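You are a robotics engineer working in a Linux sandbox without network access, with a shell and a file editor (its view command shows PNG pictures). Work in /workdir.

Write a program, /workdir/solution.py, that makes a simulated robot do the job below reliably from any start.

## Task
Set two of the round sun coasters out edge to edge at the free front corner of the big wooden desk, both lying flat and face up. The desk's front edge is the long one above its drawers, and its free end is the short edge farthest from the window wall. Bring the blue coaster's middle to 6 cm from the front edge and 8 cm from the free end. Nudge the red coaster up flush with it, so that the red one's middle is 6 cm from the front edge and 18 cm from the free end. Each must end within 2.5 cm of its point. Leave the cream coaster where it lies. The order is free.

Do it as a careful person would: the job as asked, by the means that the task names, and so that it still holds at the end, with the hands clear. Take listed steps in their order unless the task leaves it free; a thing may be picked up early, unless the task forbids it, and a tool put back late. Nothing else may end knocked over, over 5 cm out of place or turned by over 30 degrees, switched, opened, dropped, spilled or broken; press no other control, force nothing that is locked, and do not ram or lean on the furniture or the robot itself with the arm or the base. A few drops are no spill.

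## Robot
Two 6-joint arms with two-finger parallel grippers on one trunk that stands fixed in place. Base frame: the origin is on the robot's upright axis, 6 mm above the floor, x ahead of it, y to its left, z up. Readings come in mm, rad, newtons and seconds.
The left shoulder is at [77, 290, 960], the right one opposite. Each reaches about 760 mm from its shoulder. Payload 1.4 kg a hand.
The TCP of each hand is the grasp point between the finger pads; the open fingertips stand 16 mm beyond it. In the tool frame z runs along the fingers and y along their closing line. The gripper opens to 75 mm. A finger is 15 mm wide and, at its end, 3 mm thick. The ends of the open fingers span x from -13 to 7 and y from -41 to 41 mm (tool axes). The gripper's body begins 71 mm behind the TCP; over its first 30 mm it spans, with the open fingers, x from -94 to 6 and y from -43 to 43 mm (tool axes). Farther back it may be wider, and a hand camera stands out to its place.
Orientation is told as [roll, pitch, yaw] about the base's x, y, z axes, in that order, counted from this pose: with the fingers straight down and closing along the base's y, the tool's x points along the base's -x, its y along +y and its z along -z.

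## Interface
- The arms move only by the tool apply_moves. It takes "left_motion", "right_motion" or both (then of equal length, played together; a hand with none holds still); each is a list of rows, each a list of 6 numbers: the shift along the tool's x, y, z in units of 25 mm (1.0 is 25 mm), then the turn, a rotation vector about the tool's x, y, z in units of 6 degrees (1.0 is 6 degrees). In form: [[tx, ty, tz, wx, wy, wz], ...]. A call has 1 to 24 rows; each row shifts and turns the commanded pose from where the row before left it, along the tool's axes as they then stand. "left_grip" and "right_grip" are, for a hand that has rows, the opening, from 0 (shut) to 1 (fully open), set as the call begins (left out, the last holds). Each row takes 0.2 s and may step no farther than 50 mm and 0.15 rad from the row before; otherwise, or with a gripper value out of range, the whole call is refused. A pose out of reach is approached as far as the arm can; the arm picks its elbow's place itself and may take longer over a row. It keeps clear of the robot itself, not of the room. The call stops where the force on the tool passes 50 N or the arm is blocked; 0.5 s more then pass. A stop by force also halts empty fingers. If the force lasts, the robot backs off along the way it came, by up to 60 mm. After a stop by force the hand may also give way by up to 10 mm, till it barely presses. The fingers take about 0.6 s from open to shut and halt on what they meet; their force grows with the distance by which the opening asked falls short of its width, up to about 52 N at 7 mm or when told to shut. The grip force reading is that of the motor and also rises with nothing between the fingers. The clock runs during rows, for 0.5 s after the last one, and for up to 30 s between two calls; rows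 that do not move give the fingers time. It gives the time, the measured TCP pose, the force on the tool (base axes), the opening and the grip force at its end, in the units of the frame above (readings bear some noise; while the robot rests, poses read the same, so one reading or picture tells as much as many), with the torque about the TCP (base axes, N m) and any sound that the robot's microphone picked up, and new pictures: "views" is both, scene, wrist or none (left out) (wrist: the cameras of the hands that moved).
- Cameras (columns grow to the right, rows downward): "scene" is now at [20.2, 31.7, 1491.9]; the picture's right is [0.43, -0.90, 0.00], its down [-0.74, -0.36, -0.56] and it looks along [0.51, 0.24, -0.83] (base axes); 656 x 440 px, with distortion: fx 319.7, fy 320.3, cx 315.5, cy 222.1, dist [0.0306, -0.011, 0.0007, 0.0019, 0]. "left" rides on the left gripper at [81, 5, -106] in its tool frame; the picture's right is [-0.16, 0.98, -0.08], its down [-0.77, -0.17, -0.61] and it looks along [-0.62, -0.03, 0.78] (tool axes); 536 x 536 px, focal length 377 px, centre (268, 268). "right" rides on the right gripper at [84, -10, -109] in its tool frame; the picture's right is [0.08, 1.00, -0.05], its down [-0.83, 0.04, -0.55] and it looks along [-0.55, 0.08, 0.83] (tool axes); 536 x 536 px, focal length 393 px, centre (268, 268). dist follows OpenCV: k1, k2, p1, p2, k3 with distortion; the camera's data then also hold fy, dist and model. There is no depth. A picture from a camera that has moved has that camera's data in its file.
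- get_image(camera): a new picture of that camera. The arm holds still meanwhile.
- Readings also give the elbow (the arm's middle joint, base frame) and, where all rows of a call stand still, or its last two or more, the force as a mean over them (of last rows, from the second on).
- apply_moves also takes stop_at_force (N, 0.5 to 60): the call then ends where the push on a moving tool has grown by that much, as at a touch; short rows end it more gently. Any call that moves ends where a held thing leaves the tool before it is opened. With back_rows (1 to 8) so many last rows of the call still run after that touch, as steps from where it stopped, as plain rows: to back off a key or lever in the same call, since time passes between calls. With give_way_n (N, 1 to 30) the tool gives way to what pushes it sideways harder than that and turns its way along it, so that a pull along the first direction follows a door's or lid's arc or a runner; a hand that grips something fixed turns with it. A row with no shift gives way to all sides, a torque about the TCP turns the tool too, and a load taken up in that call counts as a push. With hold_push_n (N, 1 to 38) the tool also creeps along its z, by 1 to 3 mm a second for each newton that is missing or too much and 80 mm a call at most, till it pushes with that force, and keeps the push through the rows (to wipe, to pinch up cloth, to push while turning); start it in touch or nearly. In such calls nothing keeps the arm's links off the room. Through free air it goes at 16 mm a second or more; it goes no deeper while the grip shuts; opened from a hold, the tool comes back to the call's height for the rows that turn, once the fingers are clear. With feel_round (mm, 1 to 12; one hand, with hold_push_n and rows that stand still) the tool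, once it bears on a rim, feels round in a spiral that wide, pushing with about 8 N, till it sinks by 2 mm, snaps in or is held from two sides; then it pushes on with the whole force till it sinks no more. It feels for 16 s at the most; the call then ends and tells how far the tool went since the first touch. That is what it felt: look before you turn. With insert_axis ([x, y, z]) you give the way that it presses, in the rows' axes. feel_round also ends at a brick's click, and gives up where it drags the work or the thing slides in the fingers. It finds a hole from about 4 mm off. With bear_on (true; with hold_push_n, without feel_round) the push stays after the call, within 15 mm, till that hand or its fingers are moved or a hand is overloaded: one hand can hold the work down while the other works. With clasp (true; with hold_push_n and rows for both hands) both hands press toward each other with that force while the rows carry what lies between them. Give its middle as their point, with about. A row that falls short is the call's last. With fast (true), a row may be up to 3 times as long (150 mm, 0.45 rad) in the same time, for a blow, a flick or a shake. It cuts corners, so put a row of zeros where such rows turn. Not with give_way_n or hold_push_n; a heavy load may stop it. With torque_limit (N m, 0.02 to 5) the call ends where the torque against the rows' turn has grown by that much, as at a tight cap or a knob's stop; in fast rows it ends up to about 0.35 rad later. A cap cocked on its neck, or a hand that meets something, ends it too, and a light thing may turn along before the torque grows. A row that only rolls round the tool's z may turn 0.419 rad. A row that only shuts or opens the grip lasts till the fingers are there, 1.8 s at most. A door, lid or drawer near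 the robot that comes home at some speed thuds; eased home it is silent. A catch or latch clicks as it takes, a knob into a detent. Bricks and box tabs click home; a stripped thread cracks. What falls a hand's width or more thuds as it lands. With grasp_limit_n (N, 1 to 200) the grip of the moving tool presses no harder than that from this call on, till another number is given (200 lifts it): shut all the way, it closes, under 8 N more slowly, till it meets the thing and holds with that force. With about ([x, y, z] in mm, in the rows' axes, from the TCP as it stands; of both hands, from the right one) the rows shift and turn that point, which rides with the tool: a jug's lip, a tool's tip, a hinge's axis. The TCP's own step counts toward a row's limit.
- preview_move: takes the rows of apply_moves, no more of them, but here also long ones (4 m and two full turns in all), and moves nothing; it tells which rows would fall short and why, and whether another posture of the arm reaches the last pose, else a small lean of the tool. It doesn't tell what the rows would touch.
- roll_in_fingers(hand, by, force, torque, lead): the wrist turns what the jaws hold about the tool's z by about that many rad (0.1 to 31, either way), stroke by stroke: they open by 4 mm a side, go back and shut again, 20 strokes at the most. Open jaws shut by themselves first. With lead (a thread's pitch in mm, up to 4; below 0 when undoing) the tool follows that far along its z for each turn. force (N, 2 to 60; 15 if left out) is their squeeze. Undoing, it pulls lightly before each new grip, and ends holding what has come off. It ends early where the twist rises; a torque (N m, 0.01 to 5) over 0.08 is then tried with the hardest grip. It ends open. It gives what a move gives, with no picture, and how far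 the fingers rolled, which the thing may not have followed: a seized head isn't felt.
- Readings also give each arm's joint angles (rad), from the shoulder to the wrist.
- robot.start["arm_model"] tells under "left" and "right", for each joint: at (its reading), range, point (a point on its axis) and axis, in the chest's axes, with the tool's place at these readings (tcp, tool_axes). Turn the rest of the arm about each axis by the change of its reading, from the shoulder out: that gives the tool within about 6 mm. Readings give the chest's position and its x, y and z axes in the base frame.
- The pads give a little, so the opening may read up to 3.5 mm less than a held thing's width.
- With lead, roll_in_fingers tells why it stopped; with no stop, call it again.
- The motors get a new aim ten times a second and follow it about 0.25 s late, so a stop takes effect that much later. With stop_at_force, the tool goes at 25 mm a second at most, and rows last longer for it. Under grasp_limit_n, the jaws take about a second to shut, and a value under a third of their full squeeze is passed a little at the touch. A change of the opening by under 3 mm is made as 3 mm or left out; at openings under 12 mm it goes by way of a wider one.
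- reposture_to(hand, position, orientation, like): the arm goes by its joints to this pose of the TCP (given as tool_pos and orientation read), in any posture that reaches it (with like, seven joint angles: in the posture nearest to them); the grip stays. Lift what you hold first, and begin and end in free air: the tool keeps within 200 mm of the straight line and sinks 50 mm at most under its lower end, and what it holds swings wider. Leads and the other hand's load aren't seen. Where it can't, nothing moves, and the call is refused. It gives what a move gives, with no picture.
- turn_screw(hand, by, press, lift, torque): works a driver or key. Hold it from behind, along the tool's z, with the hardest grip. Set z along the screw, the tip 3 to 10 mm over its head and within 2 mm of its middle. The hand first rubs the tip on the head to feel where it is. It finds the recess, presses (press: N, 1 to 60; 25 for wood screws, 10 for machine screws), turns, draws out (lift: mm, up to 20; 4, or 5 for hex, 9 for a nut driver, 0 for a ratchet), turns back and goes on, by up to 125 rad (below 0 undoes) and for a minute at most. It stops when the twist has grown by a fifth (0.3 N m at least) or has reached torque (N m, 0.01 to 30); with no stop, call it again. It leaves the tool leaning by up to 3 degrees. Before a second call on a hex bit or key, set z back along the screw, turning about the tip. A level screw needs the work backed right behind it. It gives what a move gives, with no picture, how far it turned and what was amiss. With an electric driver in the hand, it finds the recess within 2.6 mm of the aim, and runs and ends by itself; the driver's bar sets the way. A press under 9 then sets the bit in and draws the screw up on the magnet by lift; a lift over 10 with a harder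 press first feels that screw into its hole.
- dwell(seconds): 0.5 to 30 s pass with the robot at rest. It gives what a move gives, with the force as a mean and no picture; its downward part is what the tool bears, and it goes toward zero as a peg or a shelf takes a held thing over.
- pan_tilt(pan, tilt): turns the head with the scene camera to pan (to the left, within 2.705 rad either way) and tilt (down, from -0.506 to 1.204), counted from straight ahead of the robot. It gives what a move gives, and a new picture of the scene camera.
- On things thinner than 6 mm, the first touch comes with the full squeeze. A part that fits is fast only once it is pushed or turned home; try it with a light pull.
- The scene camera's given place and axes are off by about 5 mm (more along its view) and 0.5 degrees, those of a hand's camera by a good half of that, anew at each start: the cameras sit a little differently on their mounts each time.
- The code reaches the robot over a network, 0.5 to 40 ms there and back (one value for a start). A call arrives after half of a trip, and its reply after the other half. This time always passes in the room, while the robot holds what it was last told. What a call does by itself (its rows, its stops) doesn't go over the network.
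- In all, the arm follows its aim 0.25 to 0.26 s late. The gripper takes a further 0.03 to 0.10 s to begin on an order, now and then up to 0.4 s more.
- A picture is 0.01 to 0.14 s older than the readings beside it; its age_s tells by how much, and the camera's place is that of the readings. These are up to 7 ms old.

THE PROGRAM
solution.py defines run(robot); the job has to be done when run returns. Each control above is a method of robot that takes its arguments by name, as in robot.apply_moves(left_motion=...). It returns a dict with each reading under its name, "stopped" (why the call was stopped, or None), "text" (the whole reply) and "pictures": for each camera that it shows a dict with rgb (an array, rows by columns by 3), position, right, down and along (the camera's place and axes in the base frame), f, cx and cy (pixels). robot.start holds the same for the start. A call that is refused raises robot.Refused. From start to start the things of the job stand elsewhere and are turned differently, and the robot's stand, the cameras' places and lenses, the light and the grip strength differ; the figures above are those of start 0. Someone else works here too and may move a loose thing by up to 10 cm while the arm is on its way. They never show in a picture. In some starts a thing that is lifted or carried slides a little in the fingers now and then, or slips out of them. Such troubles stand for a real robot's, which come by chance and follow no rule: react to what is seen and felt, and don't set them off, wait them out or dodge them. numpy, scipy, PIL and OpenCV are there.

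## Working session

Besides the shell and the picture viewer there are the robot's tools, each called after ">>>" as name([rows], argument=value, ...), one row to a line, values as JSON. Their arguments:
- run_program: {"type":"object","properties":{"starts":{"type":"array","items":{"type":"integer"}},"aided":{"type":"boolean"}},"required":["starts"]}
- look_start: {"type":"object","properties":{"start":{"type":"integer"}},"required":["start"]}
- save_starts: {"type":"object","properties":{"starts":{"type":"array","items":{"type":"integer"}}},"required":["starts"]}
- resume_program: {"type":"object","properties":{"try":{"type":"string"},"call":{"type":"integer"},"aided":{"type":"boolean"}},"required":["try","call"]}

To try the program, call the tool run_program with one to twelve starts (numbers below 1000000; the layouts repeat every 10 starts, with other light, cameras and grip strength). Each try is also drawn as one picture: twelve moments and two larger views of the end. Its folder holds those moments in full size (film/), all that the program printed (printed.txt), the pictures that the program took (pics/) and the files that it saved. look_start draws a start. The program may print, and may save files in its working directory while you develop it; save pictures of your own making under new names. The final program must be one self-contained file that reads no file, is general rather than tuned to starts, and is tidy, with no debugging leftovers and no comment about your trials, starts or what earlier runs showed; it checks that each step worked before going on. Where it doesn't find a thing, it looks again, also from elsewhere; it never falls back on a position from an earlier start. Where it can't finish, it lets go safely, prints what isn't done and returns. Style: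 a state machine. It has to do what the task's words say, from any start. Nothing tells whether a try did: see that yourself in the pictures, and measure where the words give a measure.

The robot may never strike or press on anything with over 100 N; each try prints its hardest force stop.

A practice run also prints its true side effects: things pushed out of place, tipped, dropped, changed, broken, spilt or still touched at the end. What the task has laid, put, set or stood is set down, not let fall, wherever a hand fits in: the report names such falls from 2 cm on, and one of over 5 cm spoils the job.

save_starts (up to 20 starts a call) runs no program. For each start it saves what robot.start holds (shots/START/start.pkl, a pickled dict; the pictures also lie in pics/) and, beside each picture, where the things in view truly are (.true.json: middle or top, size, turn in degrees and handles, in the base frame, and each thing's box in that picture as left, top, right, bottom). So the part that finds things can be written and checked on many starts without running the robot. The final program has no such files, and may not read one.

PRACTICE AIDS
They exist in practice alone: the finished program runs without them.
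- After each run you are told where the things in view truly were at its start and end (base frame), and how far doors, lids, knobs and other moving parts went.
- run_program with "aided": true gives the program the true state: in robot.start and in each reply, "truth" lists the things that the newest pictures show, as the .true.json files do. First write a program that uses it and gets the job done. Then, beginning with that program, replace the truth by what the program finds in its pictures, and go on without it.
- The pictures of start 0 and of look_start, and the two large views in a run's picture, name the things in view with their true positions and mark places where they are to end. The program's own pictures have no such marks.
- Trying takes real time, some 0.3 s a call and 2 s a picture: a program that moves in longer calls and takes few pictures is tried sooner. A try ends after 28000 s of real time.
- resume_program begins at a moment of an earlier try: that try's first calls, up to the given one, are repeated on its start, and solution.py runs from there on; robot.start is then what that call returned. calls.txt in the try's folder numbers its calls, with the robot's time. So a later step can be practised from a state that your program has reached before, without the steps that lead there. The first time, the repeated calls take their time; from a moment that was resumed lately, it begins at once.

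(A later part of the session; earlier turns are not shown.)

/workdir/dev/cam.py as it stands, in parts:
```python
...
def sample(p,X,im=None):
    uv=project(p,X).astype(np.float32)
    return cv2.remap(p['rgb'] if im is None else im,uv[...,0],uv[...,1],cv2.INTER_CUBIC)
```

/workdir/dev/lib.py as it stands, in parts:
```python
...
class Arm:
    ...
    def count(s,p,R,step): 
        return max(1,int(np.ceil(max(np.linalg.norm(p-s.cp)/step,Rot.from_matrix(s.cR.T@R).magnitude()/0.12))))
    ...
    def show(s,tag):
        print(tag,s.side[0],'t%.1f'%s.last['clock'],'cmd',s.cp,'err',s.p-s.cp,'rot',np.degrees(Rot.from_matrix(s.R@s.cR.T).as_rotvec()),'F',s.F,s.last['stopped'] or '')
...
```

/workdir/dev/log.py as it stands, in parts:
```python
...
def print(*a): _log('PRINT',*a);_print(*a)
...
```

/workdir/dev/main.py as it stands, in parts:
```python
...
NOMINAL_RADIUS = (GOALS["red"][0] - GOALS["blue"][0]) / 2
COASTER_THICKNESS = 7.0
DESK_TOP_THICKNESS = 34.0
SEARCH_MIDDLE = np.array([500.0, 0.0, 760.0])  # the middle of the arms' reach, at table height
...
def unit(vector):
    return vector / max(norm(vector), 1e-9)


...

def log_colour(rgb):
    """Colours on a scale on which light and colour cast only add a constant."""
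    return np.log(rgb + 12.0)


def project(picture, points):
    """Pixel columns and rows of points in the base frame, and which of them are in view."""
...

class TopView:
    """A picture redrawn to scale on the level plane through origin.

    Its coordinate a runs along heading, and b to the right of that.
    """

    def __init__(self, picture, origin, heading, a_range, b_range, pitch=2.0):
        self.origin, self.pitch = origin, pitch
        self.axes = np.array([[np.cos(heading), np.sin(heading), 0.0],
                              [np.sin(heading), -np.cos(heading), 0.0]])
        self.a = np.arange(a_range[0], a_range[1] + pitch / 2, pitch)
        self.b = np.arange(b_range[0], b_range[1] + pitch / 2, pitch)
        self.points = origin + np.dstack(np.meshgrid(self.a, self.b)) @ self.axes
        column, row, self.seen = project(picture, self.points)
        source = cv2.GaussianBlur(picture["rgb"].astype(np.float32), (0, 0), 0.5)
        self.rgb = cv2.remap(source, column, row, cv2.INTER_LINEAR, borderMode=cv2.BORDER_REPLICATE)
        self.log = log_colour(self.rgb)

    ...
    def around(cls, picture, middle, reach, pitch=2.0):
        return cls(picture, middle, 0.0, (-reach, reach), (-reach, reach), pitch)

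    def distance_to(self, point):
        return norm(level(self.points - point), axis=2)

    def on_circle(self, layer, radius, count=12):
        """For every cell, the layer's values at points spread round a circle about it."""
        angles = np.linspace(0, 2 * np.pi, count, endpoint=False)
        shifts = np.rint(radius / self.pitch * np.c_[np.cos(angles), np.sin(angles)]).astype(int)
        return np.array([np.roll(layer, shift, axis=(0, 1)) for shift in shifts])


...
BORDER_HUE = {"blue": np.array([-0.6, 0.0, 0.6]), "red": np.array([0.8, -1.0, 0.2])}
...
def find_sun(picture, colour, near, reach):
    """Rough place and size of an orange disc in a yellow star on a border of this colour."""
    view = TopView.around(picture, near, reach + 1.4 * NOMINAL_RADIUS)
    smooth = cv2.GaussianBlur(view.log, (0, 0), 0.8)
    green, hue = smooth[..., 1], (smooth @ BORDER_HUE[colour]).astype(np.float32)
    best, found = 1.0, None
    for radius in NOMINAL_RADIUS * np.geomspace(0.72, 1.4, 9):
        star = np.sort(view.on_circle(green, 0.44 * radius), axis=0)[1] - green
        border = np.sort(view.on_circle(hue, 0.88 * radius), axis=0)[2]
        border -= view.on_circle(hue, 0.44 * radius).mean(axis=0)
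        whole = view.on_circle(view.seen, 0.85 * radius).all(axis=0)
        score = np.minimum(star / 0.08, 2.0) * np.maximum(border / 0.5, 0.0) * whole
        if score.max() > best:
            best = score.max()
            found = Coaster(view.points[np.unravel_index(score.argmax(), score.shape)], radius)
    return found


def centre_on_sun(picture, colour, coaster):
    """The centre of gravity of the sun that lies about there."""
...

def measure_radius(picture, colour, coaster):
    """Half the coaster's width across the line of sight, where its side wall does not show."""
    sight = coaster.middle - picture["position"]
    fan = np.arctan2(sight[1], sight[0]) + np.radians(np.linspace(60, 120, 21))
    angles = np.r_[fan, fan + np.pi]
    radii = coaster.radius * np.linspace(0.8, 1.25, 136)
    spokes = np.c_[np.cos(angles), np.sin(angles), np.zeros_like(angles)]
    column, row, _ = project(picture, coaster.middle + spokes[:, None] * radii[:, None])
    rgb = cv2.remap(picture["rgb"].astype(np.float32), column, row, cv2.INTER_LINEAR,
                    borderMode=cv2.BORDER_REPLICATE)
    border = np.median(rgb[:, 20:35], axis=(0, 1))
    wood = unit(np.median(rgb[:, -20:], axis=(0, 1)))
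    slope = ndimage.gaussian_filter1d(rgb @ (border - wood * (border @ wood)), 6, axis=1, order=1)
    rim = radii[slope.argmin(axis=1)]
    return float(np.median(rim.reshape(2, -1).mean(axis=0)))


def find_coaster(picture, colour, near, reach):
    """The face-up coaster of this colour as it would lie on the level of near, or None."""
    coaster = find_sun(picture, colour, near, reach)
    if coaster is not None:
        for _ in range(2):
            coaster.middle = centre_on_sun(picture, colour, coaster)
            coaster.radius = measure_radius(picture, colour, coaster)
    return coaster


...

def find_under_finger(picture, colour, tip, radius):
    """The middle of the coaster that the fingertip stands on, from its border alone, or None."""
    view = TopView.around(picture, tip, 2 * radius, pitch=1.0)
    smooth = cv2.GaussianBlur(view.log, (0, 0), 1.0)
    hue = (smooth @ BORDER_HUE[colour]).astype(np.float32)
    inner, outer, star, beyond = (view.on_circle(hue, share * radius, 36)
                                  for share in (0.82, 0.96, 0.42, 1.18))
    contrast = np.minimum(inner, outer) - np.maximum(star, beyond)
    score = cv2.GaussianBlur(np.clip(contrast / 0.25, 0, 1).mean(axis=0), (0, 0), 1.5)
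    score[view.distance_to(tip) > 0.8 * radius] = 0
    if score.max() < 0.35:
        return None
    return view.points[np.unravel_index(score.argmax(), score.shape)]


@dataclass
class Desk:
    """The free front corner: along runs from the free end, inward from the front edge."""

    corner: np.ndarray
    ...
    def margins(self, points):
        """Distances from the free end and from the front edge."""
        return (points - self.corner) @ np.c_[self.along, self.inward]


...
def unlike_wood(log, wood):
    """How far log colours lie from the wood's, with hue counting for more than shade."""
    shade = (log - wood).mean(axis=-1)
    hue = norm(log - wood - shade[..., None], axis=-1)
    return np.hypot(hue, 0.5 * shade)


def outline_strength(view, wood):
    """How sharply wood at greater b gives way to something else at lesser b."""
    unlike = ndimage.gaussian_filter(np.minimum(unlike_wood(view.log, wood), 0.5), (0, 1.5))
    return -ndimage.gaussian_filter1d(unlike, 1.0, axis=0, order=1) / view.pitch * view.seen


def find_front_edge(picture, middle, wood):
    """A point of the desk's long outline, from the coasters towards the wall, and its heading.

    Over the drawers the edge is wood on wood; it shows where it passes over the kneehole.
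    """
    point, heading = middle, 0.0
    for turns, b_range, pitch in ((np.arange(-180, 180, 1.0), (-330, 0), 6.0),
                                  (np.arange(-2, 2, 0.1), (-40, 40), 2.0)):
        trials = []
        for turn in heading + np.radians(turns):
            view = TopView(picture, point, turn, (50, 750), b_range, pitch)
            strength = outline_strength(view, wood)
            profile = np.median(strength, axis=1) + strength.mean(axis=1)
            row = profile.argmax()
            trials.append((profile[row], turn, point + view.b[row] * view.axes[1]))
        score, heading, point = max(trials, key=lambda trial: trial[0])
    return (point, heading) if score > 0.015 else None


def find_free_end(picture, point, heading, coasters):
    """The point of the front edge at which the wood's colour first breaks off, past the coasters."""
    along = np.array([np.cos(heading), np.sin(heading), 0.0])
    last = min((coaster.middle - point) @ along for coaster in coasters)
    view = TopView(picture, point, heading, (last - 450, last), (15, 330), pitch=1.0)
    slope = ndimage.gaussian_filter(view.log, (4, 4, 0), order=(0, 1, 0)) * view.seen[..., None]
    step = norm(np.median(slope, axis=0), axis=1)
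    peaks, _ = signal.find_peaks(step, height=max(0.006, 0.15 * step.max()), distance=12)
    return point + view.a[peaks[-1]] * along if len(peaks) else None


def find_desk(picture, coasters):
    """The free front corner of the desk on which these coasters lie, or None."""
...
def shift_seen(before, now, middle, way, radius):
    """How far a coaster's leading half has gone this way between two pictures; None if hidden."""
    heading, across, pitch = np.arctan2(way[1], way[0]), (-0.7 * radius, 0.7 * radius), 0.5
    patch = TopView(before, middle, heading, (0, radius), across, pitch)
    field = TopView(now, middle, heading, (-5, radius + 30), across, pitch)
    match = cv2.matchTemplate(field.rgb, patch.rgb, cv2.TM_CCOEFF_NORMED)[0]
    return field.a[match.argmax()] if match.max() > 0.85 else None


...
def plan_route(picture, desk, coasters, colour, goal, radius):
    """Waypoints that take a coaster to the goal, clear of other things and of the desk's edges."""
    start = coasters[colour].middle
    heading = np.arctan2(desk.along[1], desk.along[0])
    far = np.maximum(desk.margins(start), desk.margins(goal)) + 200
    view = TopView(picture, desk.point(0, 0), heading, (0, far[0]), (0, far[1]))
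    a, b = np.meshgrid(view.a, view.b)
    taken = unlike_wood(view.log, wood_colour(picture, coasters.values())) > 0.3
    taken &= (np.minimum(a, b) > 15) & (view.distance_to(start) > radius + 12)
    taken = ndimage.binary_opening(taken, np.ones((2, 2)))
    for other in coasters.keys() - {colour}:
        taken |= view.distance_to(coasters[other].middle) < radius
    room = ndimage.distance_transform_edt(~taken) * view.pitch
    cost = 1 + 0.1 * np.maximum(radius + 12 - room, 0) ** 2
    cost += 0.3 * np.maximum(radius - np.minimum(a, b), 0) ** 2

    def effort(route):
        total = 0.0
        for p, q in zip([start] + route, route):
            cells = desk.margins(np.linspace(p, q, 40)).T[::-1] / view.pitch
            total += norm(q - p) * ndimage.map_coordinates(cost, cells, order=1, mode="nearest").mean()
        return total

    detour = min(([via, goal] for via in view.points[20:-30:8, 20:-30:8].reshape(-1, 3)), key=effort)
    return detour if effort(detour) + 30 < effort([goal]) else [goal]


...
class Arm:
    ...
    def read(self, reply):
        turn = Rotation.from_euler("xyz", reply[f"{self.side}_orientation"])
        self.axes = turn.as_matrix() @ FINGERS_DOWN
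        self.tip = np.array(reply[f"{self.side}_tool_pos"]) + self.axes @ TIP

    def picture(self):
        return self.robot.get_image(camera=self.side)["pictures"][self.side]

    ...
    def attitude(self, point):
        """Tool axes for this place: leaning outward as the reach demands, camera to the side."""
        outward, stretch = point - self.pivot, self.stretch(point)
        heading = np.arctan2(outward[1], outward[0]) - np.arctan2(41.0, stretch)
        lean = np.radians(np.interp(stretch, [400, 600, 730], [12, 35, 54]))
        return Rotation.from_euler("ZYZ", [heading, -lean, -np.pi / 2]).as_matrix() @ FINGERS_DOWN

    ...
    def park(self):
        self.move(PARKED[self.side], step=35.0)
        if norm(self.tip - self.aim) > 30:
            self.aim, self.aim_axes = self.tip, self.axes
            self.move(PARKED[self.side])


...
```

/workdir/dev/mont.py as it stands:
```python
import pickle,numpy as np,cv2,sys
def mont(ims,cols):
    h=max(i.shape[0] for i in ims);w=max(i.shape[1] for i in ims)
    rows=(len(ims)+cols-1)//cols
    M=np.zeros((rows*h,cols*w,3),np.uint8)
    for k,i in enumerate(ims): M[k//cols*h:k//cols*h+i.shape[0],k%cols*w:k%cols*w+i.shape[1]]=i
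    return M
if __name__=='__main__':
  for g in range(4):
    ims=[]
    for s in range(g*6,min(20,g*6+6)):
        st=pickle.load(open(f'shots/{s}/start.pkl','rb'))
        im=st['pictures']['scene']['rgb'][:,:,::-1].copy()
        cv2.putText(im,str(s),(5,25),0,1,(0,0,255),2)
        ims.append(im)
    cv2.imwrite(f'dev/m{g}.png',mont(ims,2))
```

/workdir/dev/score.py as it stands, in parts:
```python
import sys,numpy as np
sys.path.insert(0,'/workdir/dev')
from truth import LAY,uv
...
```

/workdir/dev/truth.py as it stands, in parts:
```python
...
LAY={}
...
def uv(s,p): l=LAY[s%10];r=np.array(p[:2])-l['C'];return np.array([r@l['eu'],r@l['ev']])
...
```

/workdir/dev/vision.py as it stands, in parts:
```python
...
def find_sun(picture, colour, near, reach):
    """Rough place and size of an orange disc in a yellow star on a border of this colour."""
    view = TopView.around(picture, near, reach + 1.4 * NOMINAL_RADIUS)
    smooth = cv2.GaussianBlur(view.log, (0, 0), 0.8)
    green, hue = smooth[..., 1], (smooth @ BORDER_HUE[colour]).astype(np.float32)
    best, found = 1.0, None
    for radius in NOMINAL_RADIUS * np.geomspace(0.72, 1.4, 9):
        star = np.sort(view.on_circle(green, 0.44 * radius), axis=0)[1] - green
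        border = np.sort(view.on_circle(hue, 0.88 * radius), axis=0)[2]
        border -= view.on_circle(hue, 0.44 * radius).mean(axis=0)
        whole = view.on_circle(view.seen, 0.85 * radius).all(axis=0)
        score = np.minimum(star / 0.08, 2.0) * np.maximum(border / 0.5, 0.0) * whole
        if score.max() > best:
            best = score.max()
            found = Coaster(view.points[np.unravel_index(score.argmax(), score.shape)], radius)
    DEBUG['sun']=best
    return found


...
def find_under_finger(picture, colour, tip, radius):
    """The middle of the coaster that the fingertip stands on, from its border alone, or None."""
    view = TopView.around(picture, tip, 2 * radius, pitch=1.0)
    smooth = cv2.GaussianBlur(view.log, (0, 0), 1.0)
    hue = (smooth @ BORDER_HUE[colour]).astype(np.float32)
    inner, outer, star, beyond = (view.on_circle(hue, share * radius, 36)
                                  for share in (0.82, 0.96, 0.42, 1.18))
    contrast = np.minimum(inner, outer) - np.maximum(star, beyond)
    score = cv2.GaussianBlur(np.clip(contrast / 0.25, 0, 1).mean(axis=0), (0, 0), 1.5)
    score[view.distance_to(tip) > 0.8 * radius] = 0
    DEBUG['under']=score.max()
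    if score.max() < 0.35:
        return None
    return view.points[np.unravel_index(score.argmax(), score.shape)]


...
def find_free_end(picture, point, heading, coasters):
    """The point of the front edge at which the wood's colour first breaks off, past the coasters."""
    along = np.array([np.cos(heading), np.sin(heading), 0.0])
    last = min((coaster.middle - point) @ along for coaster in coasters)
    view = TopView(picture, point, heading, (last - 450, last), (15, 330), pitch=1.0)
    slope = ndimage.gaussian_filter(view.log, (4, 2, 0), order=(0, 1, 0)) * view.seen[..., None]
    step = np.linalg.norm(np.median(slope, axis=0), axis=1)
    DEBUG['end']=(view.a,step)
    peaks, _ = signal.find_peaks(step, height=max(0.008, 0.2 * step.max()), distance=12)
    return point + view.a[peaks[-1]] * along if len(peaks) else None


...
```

View /workdir/runs/006_start27/film.png

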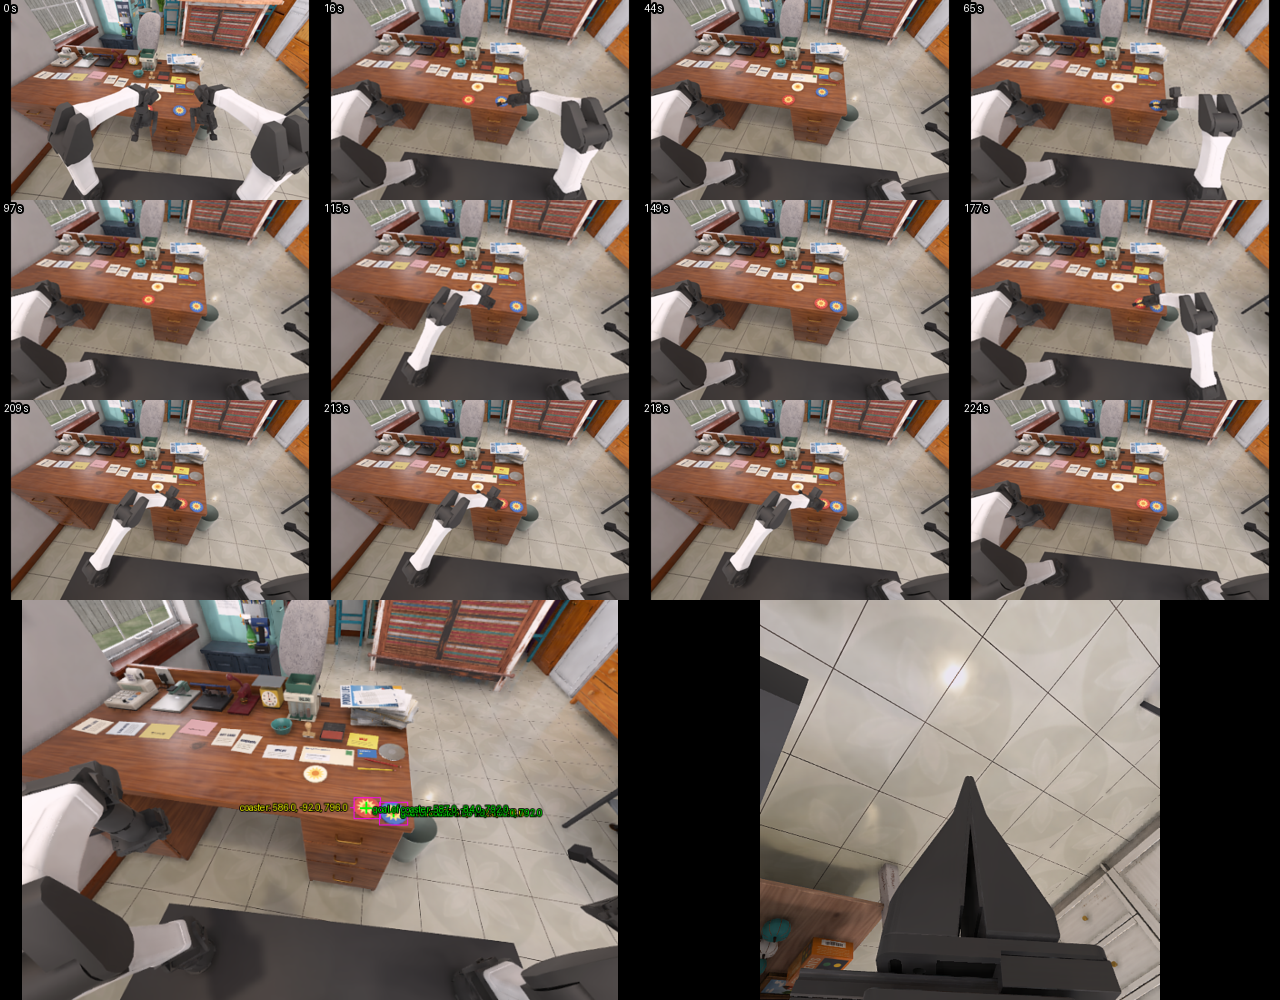

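```bash
cd /workdir; sed 's/  */ /g; s/array//g' runs/006_start27/log.txt | cut -c1-110 | sed -n '4,20p;30,44p;56,80p'; echo ...; grep -n "SLIDE red right" runs/006_start27/log.txt | head -2; n=$(grep -n "SLIDE red right" runs/006_start27/log.txt | sed -n 2p | cut -d: -f1); sed 's/  */ /g; s/array//g' runs/006_start27/log.txt | cut -c1-110 | sed -n "$n,+32p"
cat > dev/seen.py <<'E'
import pickle,sys,cv2,numpy as np
sys.path.insert(0,'/workdir/dev')
from mont import mont
from main import project
P=pickle.load(open(sys.argv[1]+'/seen.pkl','rb'));P=[p for p in P if p[1][0]['rgb'].shape[0]==p[1][0]['rgb'].shape[1]]
ims=[]
for i in eval(sys.argv[2]):
    if i>=len(P):break
    n,a,r=P[i];im=a[0]['rgb'][:,:,::-1].copy()
    if r is not None:
        m,R=(r['middle'],r['radius']) if isinstance(r,dict) else (r,a[3])
        t=np.linspace(0,6.28,50);c,w,_=project(a[0],m+R*np.c_[np.cos(t),np.sin(t),0*t])
        cv2.polylines(im,[np.c_[c,w].astype(np.int32)],True,(0,255,0),2)
    cv2.putText(im,f'{i} {n[5:10]} {a[1]}',(5,520),0,1.2,(0,255,255),2);ims.append(cv2.resize(im,(224,224),interpolation=cv2.INTER_AREA))
cv2.imwrite('/workdir/dev/z.png',mont(ims,6))
E
python3 dev/seen.py runs/006_start27 "range(18)"
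```

```text
 see find_coaster {'middle': ([644.8, -79.3, 760. ]), 'radius': 53.05926595341825}
 see find_coaster {'middle': ([632.4, 192.5, 760. ]), 'radius': 51.03472774186329}
STATE survey -> GAUGE 
 mv r tip [ 484.9 -108.4 982.4] lag [-3.6 -4.5 -1.8] F [-4.7 -2.3 -2.2]
 see find_coaster {'middle': ([583. , -85.4, 802.5]), 'radius': 46.55313198031032}
 mv r tip [ 537.7 -105.9 874.5] lag [-3.7 -0.3 -0.3] F [-8.1 -1. 0.9]
 see find_coaster {'middle': ([607., -89., 782.]), 'radius': 33.22061490328825}
STATE gauge -> CLEAR z None R 50.0 offs [([0., 0., 0.]), ([0., 0., 0.])]
 mv r tip [ 221.5 -498.2 982.3] lag [ 1.5 1.8 -2.7] F [-1. 4.3 -3.6]
STATE clear -> SURVEY 
 see find_coaster {'middle': ([644.8, -79.3, 760. ]), 'radius': 52.882696016801226}
 see find_coaster {'middle': ([632.4, 192.5, 760. ]), 'radius': 51.702940216388505}
STATE survey -> GAUGE 
 mv r tip [ 487. -107.2 981.4] lag [-3. -3. -0.1] F [-2.6 -1.5 -0.3]
 see find_coaster {'middle': ([585.4, -86.2, 800.2]), 'radius': 46.94433477006083}
 mv r tip [ 538.7 -106.7 876.5] lag [-3.2 -0.4 1.7] F [-5.9 -1.2 -0.9]
 see find_coaster {'middle': ([607. , -89. , 782.1]), 'radius': 50.588097506447035}
 see find_coaster {'middle': ([606.3, -87. , 778.3]), 'radius': 31.743933039421687}
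 mv r tip [ 710.6 -103.7 783. ] lag [45.1 20.9 93.8] F [-5.3 0. 10.8]
 see find_coaster None
 mv r tip [ 713.5 -115.1 783.1] lag [43.7 29. 94. ] F [-2.2 1.6 8. ]
 see find_coaster None
PRINT the blue coaster is not under the hand; looking again
STATE approach -> CLEAR offset [-19.3 -12.6 0. ]
 mv r tip [ 714.1 -112. 786.9] lag [0.6 3.1 3.7] F [-3. 0.3 -1.3]
 mv r tip [ 713.7 -112.6 837.7] lag [ 0.2 2.5 -5.4] F [ 4.7 0.1 -3.3]
 mv r tip [ 221. -499.5 982.9] lag [ 1. 0.5 -2.1] F [ 0.6 1.7 -1.4]
STATE clear -> SURVEY 
 see find_coaster {'middle': ([728.4, -78. , 778.3]), 'radius': 51.74820850980183}
 see find_coaster {'middle': ([617.4, 188. , 778.3]), 'radius': 50.61793160531157}
STATE survey -> PLAN blue [195.8 190.9] red [453.7 62. ] gap 185.1 met False
STATE plan -> APPROACH SLIDE blue right [([80., 60.])]
 see find_under_finger [-12.1 -2.9 0. ]
 mv r tip [ 702.9 -104.2 788.6] lag [ 9.4 9.4 15.2] F [ 7.5 2.4 -2.1]
 see find_under_finger [-7.1 2.1 0. ]
 mv r tip [ 659.3 -140.9 788.8] lag [12.6 10.2 15.3] F [ 6.8 2.9 -0.3]
 see find_under_finger [-8.1 10.1 0. ]
 mv r tip [ 618.3 -181.3 789.1] lag [16.4 9.8 15.7] F [ 0.6 1.3 -0.6]
 see find_under_finger [-5.1 11.1 0. ]
 mv r tip [ 591. -204.5 789.7] lag [19.4 8.9 16.3] F [4.8 2.8 1.5]
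 see find_under_finger [ 4.9 10.1 0. ]
 mv r tip [ 575.8 -207.9 789.7] lag [19.7 7.2 16.3] F [-2.5 0.7 1.8]
 see find_under_finger [ 4.9 11.1 0. ]
PRINT the blue coaster is not under the fingertips any more
STATE slide -> CLEAR 
 mv r tip [ 576.6 -205.2 790.5] lag [0.8 2.8 0.8] F [ 1.4 0.3 -0.5]
 mv r tip [ 572.9 -205.8 843.8] lag [-2.9 2.1 -5.9] F [-4.4 -0.6 -2.1]
 mv r tip [ 220.9 -497.3 983.8] lag [ 0.9 2.7 -1.2] F [ 0.8 2.9 -2.1]
STATE clear -> SURVEY 
 see find_coaster {'middle': ([ 600.6, -189.7, 778.3]), 'radius': 51.277141476864955}
 see find_coaster {'middle': ([617.4, 188. , 778.3]), 'radius': 50.28298870802243}
STATE survey -> PLAN blue [75.7 71. ] red [453.6 62.1] gap 274.9 met False
STATE plan -> APPROACH SLIDE blue right [([80., 60.])]
 mv r tip [ 513.7 -201. 908.3] lag [-4. -1.9 -0.8] F [-8.2 -3. -1.7]
 see find_coaster {'middle': ([ 578.8, -196.3, 776.4]), 'radius': 51.96521793856698}
 mv r tip [ 540.3 -198. 847. ] lag [-3.9 1.9 1.8] F [-8.3 -0.7 0.3]
 see find_coaster {'middle': ([ 583.5, -199.9, 778.2]), 'radius': 52.69853279737893}
...
151:STATE plan -> APPROACH SLIDE red right [array([194.6,  60. ])]
187:STATE plan -> APPROACH SLIDE red right [array([194.6,  60. ])]
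STATE plan -> APPROACH SLIDE red right [([194.6, 60. ])]
 mv r tip [ 509. -102. 909.] lag [-1.9 -2.3 1.4] F [-5.9 -2.8 -0.9]
 see find_coaster {'middle': ([581.9, -82. , 779.9]), 'radius': 51.11992762123201}
 mv r tip [541. -92.6 843.6] lag [-5.6 2.1 1.6] F [-6. -1. 1.1]
 see find_coaster {'middle': ([591.1, -85.6, 777.9]), 'radius': 52.287626131598074}
STATE approach -> SLIDE offset [-16.9 -13.3 1.8]
 mv r tip [586. -82.9 805.3] lag [-3. 2. 3.1] F [-0.8 -0.6 0.5]
 mv r tip [587.3 -84.4 800.9] lag [-3.2 1.5 3.8] F [-4.6 -0.8 1.2]
 mv r tip [590.8 -83. 799. ] lag [-0.6 3.1 6.9] F [-7. -1.3 1.6]
 mv r tip [591.9 -83.4 795.5] lag [1.4 3.6 8.4] F [2.3 0.7 0.6]
 mv r tip [591.2 -83.7 790.5] lag [2.1 4. 8.4] F [-2.5 -0.6 1.9]
 mv r tip [592.8 -83.7 790. ] lag [ 4.7 4.6 12.8] F [ 0.1 -0.3 2.7]
 mv r tip [593.8 -83. 789.8] lag [ 7.6 5.9 17.7] F [0.7 0.8 1.5]
 see find_under_finger [-4.1 0.1 0. ]
 mv r tip [593.8 -82. 789. ] lag [15.1 7.5 16.9] F [-1.1 -1. 2.8]
 see find_under_finger [-13.1 -0.9 0. ]
STATE slide -> CLEAR 
 mv r tip [594.2 -80.3 789.7] lag [0.5 1.7 0.7] F [-1.5 -0.8 -0.1]
 mv r tip [591. -81.7 840.5] lag [-2.7 0.3 -8.6] F [ 0.2 0.4 -2.6]
 mv r tip [ 220. -496.2 982.9] lag [-0. 3.8 -2.1] F [ 0.2 4.7 -3.9]
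STATE clear -> SURVEY 
 see find_coaster {'middle': ([ 589.1, -188.2, 778.3]), 'radius': 51.35413418178517}
 see find_coaster {'middle': ([608.5, -70.4, 778.3]), 'radius': 50.19960159204453}
STATE survey -> PLAN blue [76.4 59.4] red [195.3 70.8] gap 16.2 met False
STATE plan -> APPROACH SLIDE red right [([194.6, 60. ])]
 mv r tip [ 511. -102. 906.5] lag [-1.9 -3.2 -0.8] F [-7.2 -3.2 -0.9]
 see find_coaster {'middle': ([584.5, -81.6, 780.1]), 'radius': 50.8689296132718}
 mv r tip [544. -92.4 841.7] lag [-5.6 2.1 0.7] F [-6.2 -1.5 1.3]
 see find_coaster {'middle': ([594.2, -84.8, 777. ]), 'radius': 52.80133538788999}
STATE approach -> SLIDE offset [-17.7 -13.2 2.6]
 mv r tip [588. -82.3 805.7] lag [-2.8 1.3 2.8] F [-6.1 -1.5 1.6]
 mv r tip [589.4 -82.2 801.5] lag [-2.8 2. 3.6] F [-5.6 -0.5 0.3]
 mv r tip [590.9 -83.5 797.8] lag [-2. 1.4 5. ] F [-6.3 -1.6 1.2]
```

View /workdir/dev/z.png

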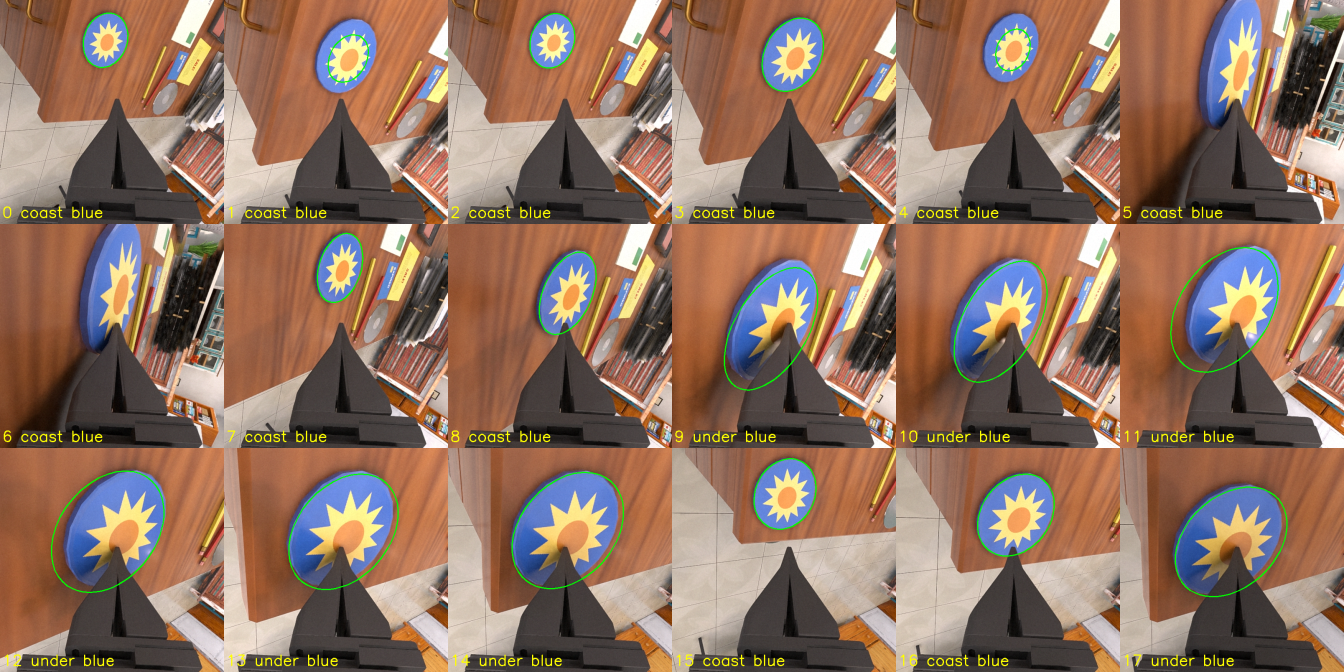

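```bash
cd /workdir/dev; cat > ed.py <<'E'
import re
def load(): return open('/workdir/dev/main.py').read()
def save(s): open('/workdir/dev/main.py','w').write(s)
def rep(s,a,b):
    assert s.count(a)==1,(s.count(a),a)
    return s.replace(a,b)
def fn(s,name,new):
    m=re.search(r'^( *)def '+name+r'\(.*?(?=\n+\1(?:def |class |@|# -)|\n+(?:def |class |@|# |[A-Z]))',s,re.S|re.M)
    return s[:m.start()]+new.strip('\n')+s[m.end():]
E
python3 - <<'E'
from ed import *
s=load()
s=fn(s,'measure_radius','''
def measure_radius(picture, colour, middle):
    """Half the coaster's width across the line of sight, where its side wall does not show."""
    sight = middle - picture["position"]
    fan = heading_of(sight) + np.radians(np.linspace(60, 120, 21))
    spokes = np.array([direction(angle) for angle in np.r_[fan, fan + np.pi]])[:, None]

    radii = NOMINAL_RADIUS * np.linspace(0.55, 1.6, 106)
    rgb, _ = sample(picture, middle + spokes * radii[:, None])
    hue = np.median(log_colour(rgb) @ BORDER_HUE[colour], axis=0)
    rough = radii[ndimage.gaussian_filter1d(hue, 4, order=1).argmin()]

    radii = rough * np.linspace(0.8, 1.2, 121)
    rgb, _ = sample(picture, middle + spokes * radii[:, None])
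    border = np.median(rgb[:, 15:30], axis=(0, 1))
    wood = unit(np.median(rgb[:, -20:], axis=(0, 1)))
    slope = ndimage.gaussian_filter1d(rgb @ (border - wood * (border @ wood)), 6, axis=1, order=1)
    rim = radii[slope.argmin(axis=1)]
    return float(np.median(rim.reshape(2, -1).mean(axis=0)))
''')
s=rep(s,'''        for _ in range(2):
            coaster.middle = centre_on_sun(picture, colour, coaster)
            coaster.radius = measure_radius(picture, colour, coaster)
''','''        coaster.radius = measure_radius(picture, colour, coaster.middle)
        for _ in range(2):
            coaster.middle = centre_on_sun(picture, colour, coaster)
            coaster.radius = measure_radius(picture, colour, coaster.middle)
''')
s=rep(s,'''def log_colour(''','''def direction(heading):
    return np.array([np.cos(heading), np.sin(heading), 0.0])


def heading_of(vector):
    return np.arctan2(vector[1], vector[0])


def log_colour(''')
s=rep(s,'''class TopView:''','''def sample(picture, points):
    """The picture's colours at a grid of points, and which of them are in view."""
    column, row, seen = project(picture, points)
    source = cv2.GaussianBlur(picture["rgb"].astype(np.float32), (3, 3), 0.5)
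    return cv2.remap(source, column, row, cv2.INTER_LINEAR, borderMode=cv2.BORDER_REPLICATE), seen


class TopView:''')
a=s.index('        self.origin, self.pitch = origin, pitch');b=s.index('        self.log = log_colour(self.rgb)')
s=s[:a]+'''        self.pitch = pitch
        self.axes = np.array([direction(heading), direction(heading - np.pi / 2)])
        self.a = np.arange(a_range[0], a_range[1] + pitch / 2, pitch)
        self.b = np.arange(b_range[0], b_range[1] + pitch / 2, pitch)
        self.points = origin + np.dstack(np.meshgrid(self.a, self.b)) @ self.axes
        self.rgb, self.seen = sample(picture, self.points)
'''+s[b:]
s=fn(s,'find_under_finger','''
def find_under_finger(picture, colour, tip, radius):
    """The middle of the partly hidden coaster that the fingertips stand on, or None."""
    view = TopView.around(picture, tip, 2 * radius, pitch=1.0)
    smooth = cv2.GaussianBlur(view.log, (0, 0), 1.0)
    orange, hue = smooth[..., 0] - smooth[..., 1], (smooth @ BORDER_HUE[colour]).astype(np.float32)

    def circle(layer, share):
        return view.on_circle(layer, share * radius, 32)

    disc = np.minimum(circle(orange, 0.25) - circle(orange, 0.37),
                      circle(smooth[..., 1], 0.37) - circle(smooth[..., 1], 0.25))
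    border = circle(hue, 0.85) - circle(hue, 0.4)
    score = np.clip(disc / 0.2, 0, 1).mean(axis=0) * (np.mean(border > 0.25, axis=0) > 0.3)
    score = cv2.GaussianBlur(score, (0, 0), 1.0) * (view.distance_to(tip) < 0.9 * radius)
    if score.max() < 0.2:
        return None
    return view.points[np.unravel_index(score.argmax(), score.shape)]
''')
s=fn(s,'outline_strength','''
def strongest_line(picture, point, headings, b_range, pitch, strength_of):
    """Score, a point and heading of the best straight edge that runs on from beside this point."""
    trials = []
    for heading in headings:
        view = TopView(picture, point, heading, (100, 800), b_range, pitch)
        strength = strength_of(view) * view.seen / pitch
        profile = np.median(strength, axis=1) + strength.mean(axis=1)
        row = profile.argmax()
        trials.append((profile[row], point + view.b[row] * view.axes[1], heading))
    return max(trials, key=lambda trial: trial[0])
''')
s=fn(s,'find_front_edge','''
def find_front_edge(picture, middle, wood):
    """A point of the desk's long outline, from the coasters towards the wall, and its heading.

    Over the drawers the edge is wood on wood; it shows where it passes over the kneehole.
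    """
    def wood_ends(view):
        unlike = np.minimum(unlike_wood(view.log, wood), 0.5)
        return -ndimage.gaussian_filter(unlike, (1.0, 1.5), order=(1, 0))

    def colour_steps(view):
        return norm(ndimage.gaussian_filter(view.rgb, (1.5, 4.0, 0), order=(1, 0, 0)), axis=2)

    score, point, heading = strongest_line(picture, middle, np.radians(np.arange(-180, 180, 0.5)),
                                           (-360, 0), 6.0, wood_ends)
    if score < 0.016:
        return None
    return strongest_line(picture, point, heading + np.radians(np.arange(-1.5, 1.5, 0.1)),
                          (-24, 24), 1.0, colour_steps)[1:]
''')
s=s.replace('np.array([np.cos(heading), np.sin(heading), 0.0])\n    last','direction(heading)\n    last').replace('np.array([np.cos(heading), np.sin(heading), 0.0])\n    inward','direction(heading)\n    inward')
s=s.replace('np.arctan2(way[1], way[0])','heading_of(way)').replace('np.arctan2(desk.along[1], desk.along[0])','heading_of(desk.along)').replace('np.arctan2(outward[1], outward[0])','heading_of(outward)')
s=rep(s,'DESK_TOP_THICKNESS = 34.0','DESK_TOP_THICKNESS = 38.0')
save(s)
E
cat > dbg.py <<'E'
import re
src=open('/workdir/dev/main.py').read()
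src=src.replace("    if score.max() < 0.2:","    DEBUG['under']=score.max()\n    if score.max() < 0.2:").replace("    return found\n","    DEBUG['sun']=best\n    return found\n").replace("    if score < 0.016:","    DEBUG['front']=score\n    if score < 0.016:").replace("    peaks, _ = sig","    DEBUG['end']=(view.a,step)\n    peaks, _ = sig")
DEBUG={}
exec(src)
np.set_printoptions(precision=1,suppress=True,linewidth=220)
E
cat > t2.py <<'E'
import pickle,glob,sys,os,json,time
from truth import LAY,uv
from dbg import *
def first_scene(d):
    if os.path.exists(d+'/park.pkl'): return pickle.load(open(d+'/park.pkl','rb'))[0]
    return pickle.load(open(d+'/seen.pkl','rb'))[0][1][0]
E={}
for d in sorted(sum([glob.glob('../runs/'+g) for g in sys.argv[1:]],[])):
    s=int(d.split('start')[1]);l=LAY[s%10];p=first_scene(d)
    cs=[find_coaster(p,c,np.array([550,0,l['z']+7.]),400) for c in('blue','red')]
    t=time.time();k=find_desk(p,cs);t=time.time()-t
    cor=np.array([2.2,-1.5]) if s%10==7 else np.array([1.5,-.8]) if s%10==9 else np.array([1,.75])
    a,st=DEBUG['end'];pk=signal.find_peaks(st,height=0.002)[0];i=st.argmax()
    e=[k.margins(c.middle)-uv(s,l[n])+cor for c,n in zip(cs,('blue','red'))]
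    print(s,*e,'yaw %.1f'%np.degrees(k.along[:2]@l['ev']),'dD %.1f'%(2*cs[0].radius-l['D']),'front %.0f'%(DEBUG['front']*1e3),'end %.0f noise %.1f'%(st[i]*1e3,st[i+25:].max()*1e3),'%.1fs'%t)
E
python3 t2.py '004*' '006*'
cat > t3.py <<'E'
import pickle,glob,sys
from dbg import *
for d in sorted(sum([glob.glob('../runs/'+g) for g in sys.argv[1:]],[])):
    P=pickle.load(open(d+'/seen.pkl','rb'));o=d[-8:]+' '
    for n,a,r in P:
        if a[0]['rgb'].shape[0]!=a[0]['rgb'].shape[1]:continue
        if n=='find_coaster':
            c=find_coaster(*a);o+=f" | {a[1][0]}{c.radius if c else 0:.0f}/{DEBUG['sun']:.1f}"
        else:
            m=find_under_finger(*a);o+=' None' if m is None else ' (%.0f,%.0f)'%tuple((m-a[2])[:2]);o+='%.2f'%DEBUG['under']
    print(o)
E
python3 t3.py '006*'
```

```text
0 [-0.3 -1.5] [-1.2 -0.7] yaw 0.0 dD -2.5 front 25 end 39 noise 2.5 1.3s
1 [ 2.4 -1.8] [ 1.1 -1.2] yaw 0.7 dD -0.9 front 30 end 40 noise 3.8 1.3s
17 [-2.5  3.3] [-1.   1.5] yaw 0.4 dD 0.4 front 31 end 74 noise 2.6 1.3s
19 [-2.8  1.8] [-3.4  1.3] yaw 0.5 dD -1.8 front 31 end 59 noise 3.3 1.3s
2 [3.3 0.2] [5.7 0.4] yaw -0.1 dD -0.1 front 23 end 34 noise 3.5 1.5s
3 [-5.7 -0.6] [-6.  -0.1] yaw -0.1 dD -2.3 front 26 end 45 noise 2.7 1.4s
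4 [0.8 0.2] [-0.3 -0.4] yaw -0.5 dD -1.7 front 29 end 46 noise 2.4 1.2s
5 [-0.8 -0.9] [-2.2 -0.3] yaw -0.1 dD -2.0 front 24 end 40 noise 2.4 1.8s
6 [2.5 0.7] [3.7 1.1] yaw 0.1 dD -1.1 front 23 end 46 noise 3.8 1.6s
7 [-2.5  3.6] [-1.5  1.2] yaw 0.1 dD -1.5 front 33 end 77 noise 2.9 1.1s
8 [-4.7 -0.3] [-4.   0.2] yaw 0.3 dD -1.3 front 25 end 45 noise 42.4 1.1s
9 [-3.8 -3. ] [-7.  -1.8] yaw 0.2 dD -2.9 front 32 end 65 noise 2.7 1.4s
20 [ 0.7 -1.5] [ 1.1 -0.8] yaw -0.3 dD -2.4 front 24 end 56 noise 2.1 1.7s
21 [ 3.4 -1.1] [ 3.8 -0.9] yaw -0.4 dD -0.9 front 28 end 36 noise 3.5 1.5s
23 [-6.7 -1.1] [-7.8 -0.4] yaw -0.4 dD -2.9 front 22 end 36 noise 2.1 1.2s
27 [-6.5  2. ] [-8.3  0.5] yaw 0.6 dD -1.6 front 26 end 70 noise 2.9 1.2s
_start20  | b51/3.4 | b49/2.9 | b50/3.0 | b49/3.0 (-6,-1)0.79 (-6,-0)0.79 (-5,-1)0.79 (-5,-1)0.80 (-5,-1)0.80 | b50/3.0 | b50/3.1 (-3,-0)0.80 (-4,-0)0.80 (-3,1)0.80 (-3,-0)0.80 (-3,-0)0.80 | r53/2.4 | r49/2.3 (-5,3)0.70 (-5,3)0.70 (-4,4)0.71 (-3,4)0.71 (-3,5)0.72 (-3,4)0.72 | r51/2.4 | r49/2.3
_start21  | b54/2.8 | b51/2.7 | b48/2.6 | b48/2.7 (-4,3)0.82 (-4,3)0.82 (-4,3)0.83 (-4,3)0.82 (-4,3)0.82 | r49/2.2 | r48/2.2 (2,8)0.78 (1,8)0.78 (3,8)0.78 (3,7)0.78 (3,7)0.79 (4,7)0.79 | r48/2.5 | r48/2.4 (-7,2)0.82 (-7,2)0.82 | r48/2.3 | r48/2.2
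_start23  | b56/3.2 | b49/3.1 | b48/3.2 | b45/3.3 (-8,3)0.42 (-8,3)0.42 (-8,4)0.42 (-7,4)0.42 | b43/3.5 | b46/3.6 | b47/3.6 | b46/3.6 (4,4)0.61 (3,4)0.62 (4,4)0.61 (3,4)0.61 | r49/2.8 | r45/2.7 | r48/2.8 | r45/2.7 (-6,-1)0.39 (-6,-1)0.40 (-6,-1)0.42 (-6,-0)0.44 (-6,1)0.46 (-7,1)0.46 (-6,1)0.48 | r48/2.7 | r45/2.6 | r48/2.7 | r45/2.8 (-6,-1)0.45 (-5,1)0.51 (-6,1)0.50 (-5,1)0.51 | r48/2.7 | r45/2.7
_start27  | b47/3.0 | b51/2.9 | b47/2.8 | b51/3.0 | b51/3.1 | b0/1.0 | b0/1.0 | b50/3.0 | b53/2.9 (-12,5)0.76 (-10,6)0.77 (1,14)0.84 (2,14)0.84 (3,14)0.86 (3,14)0.85 | b52/3.0 | b53/3.0 (-4,5)0.80 (-4,5)0.81 (-4,5)0.83 (-4,5)0.81 | r56/3.0 | r52/2.9 | r51/3.0 | r52/2.9 (-5,2)0.71 (-4,2)0.72 (-4,3)0.71 (-4,3)0.71 (-4,4)0.71 (-3,4)0.70 (-3,4)0.71 | r50/2.7 | r52/2.6 (-6,3)0.79 (-6,3)0.81 (-6,3)0.80 (-6,4)0.80 (-6,3)0.80 (-6,4)0.80 (-6,3)0.80 (-6,3)0.81 | r51/2.8 | r52/2.7 (-7,4)0.81 (-7,3)0.80 | r51/2.8 | r53/2.6 (-7,4)0.82 (-7,4)0.81 (-7,4)0.80 | r52/3.1 | r52/3.1
```

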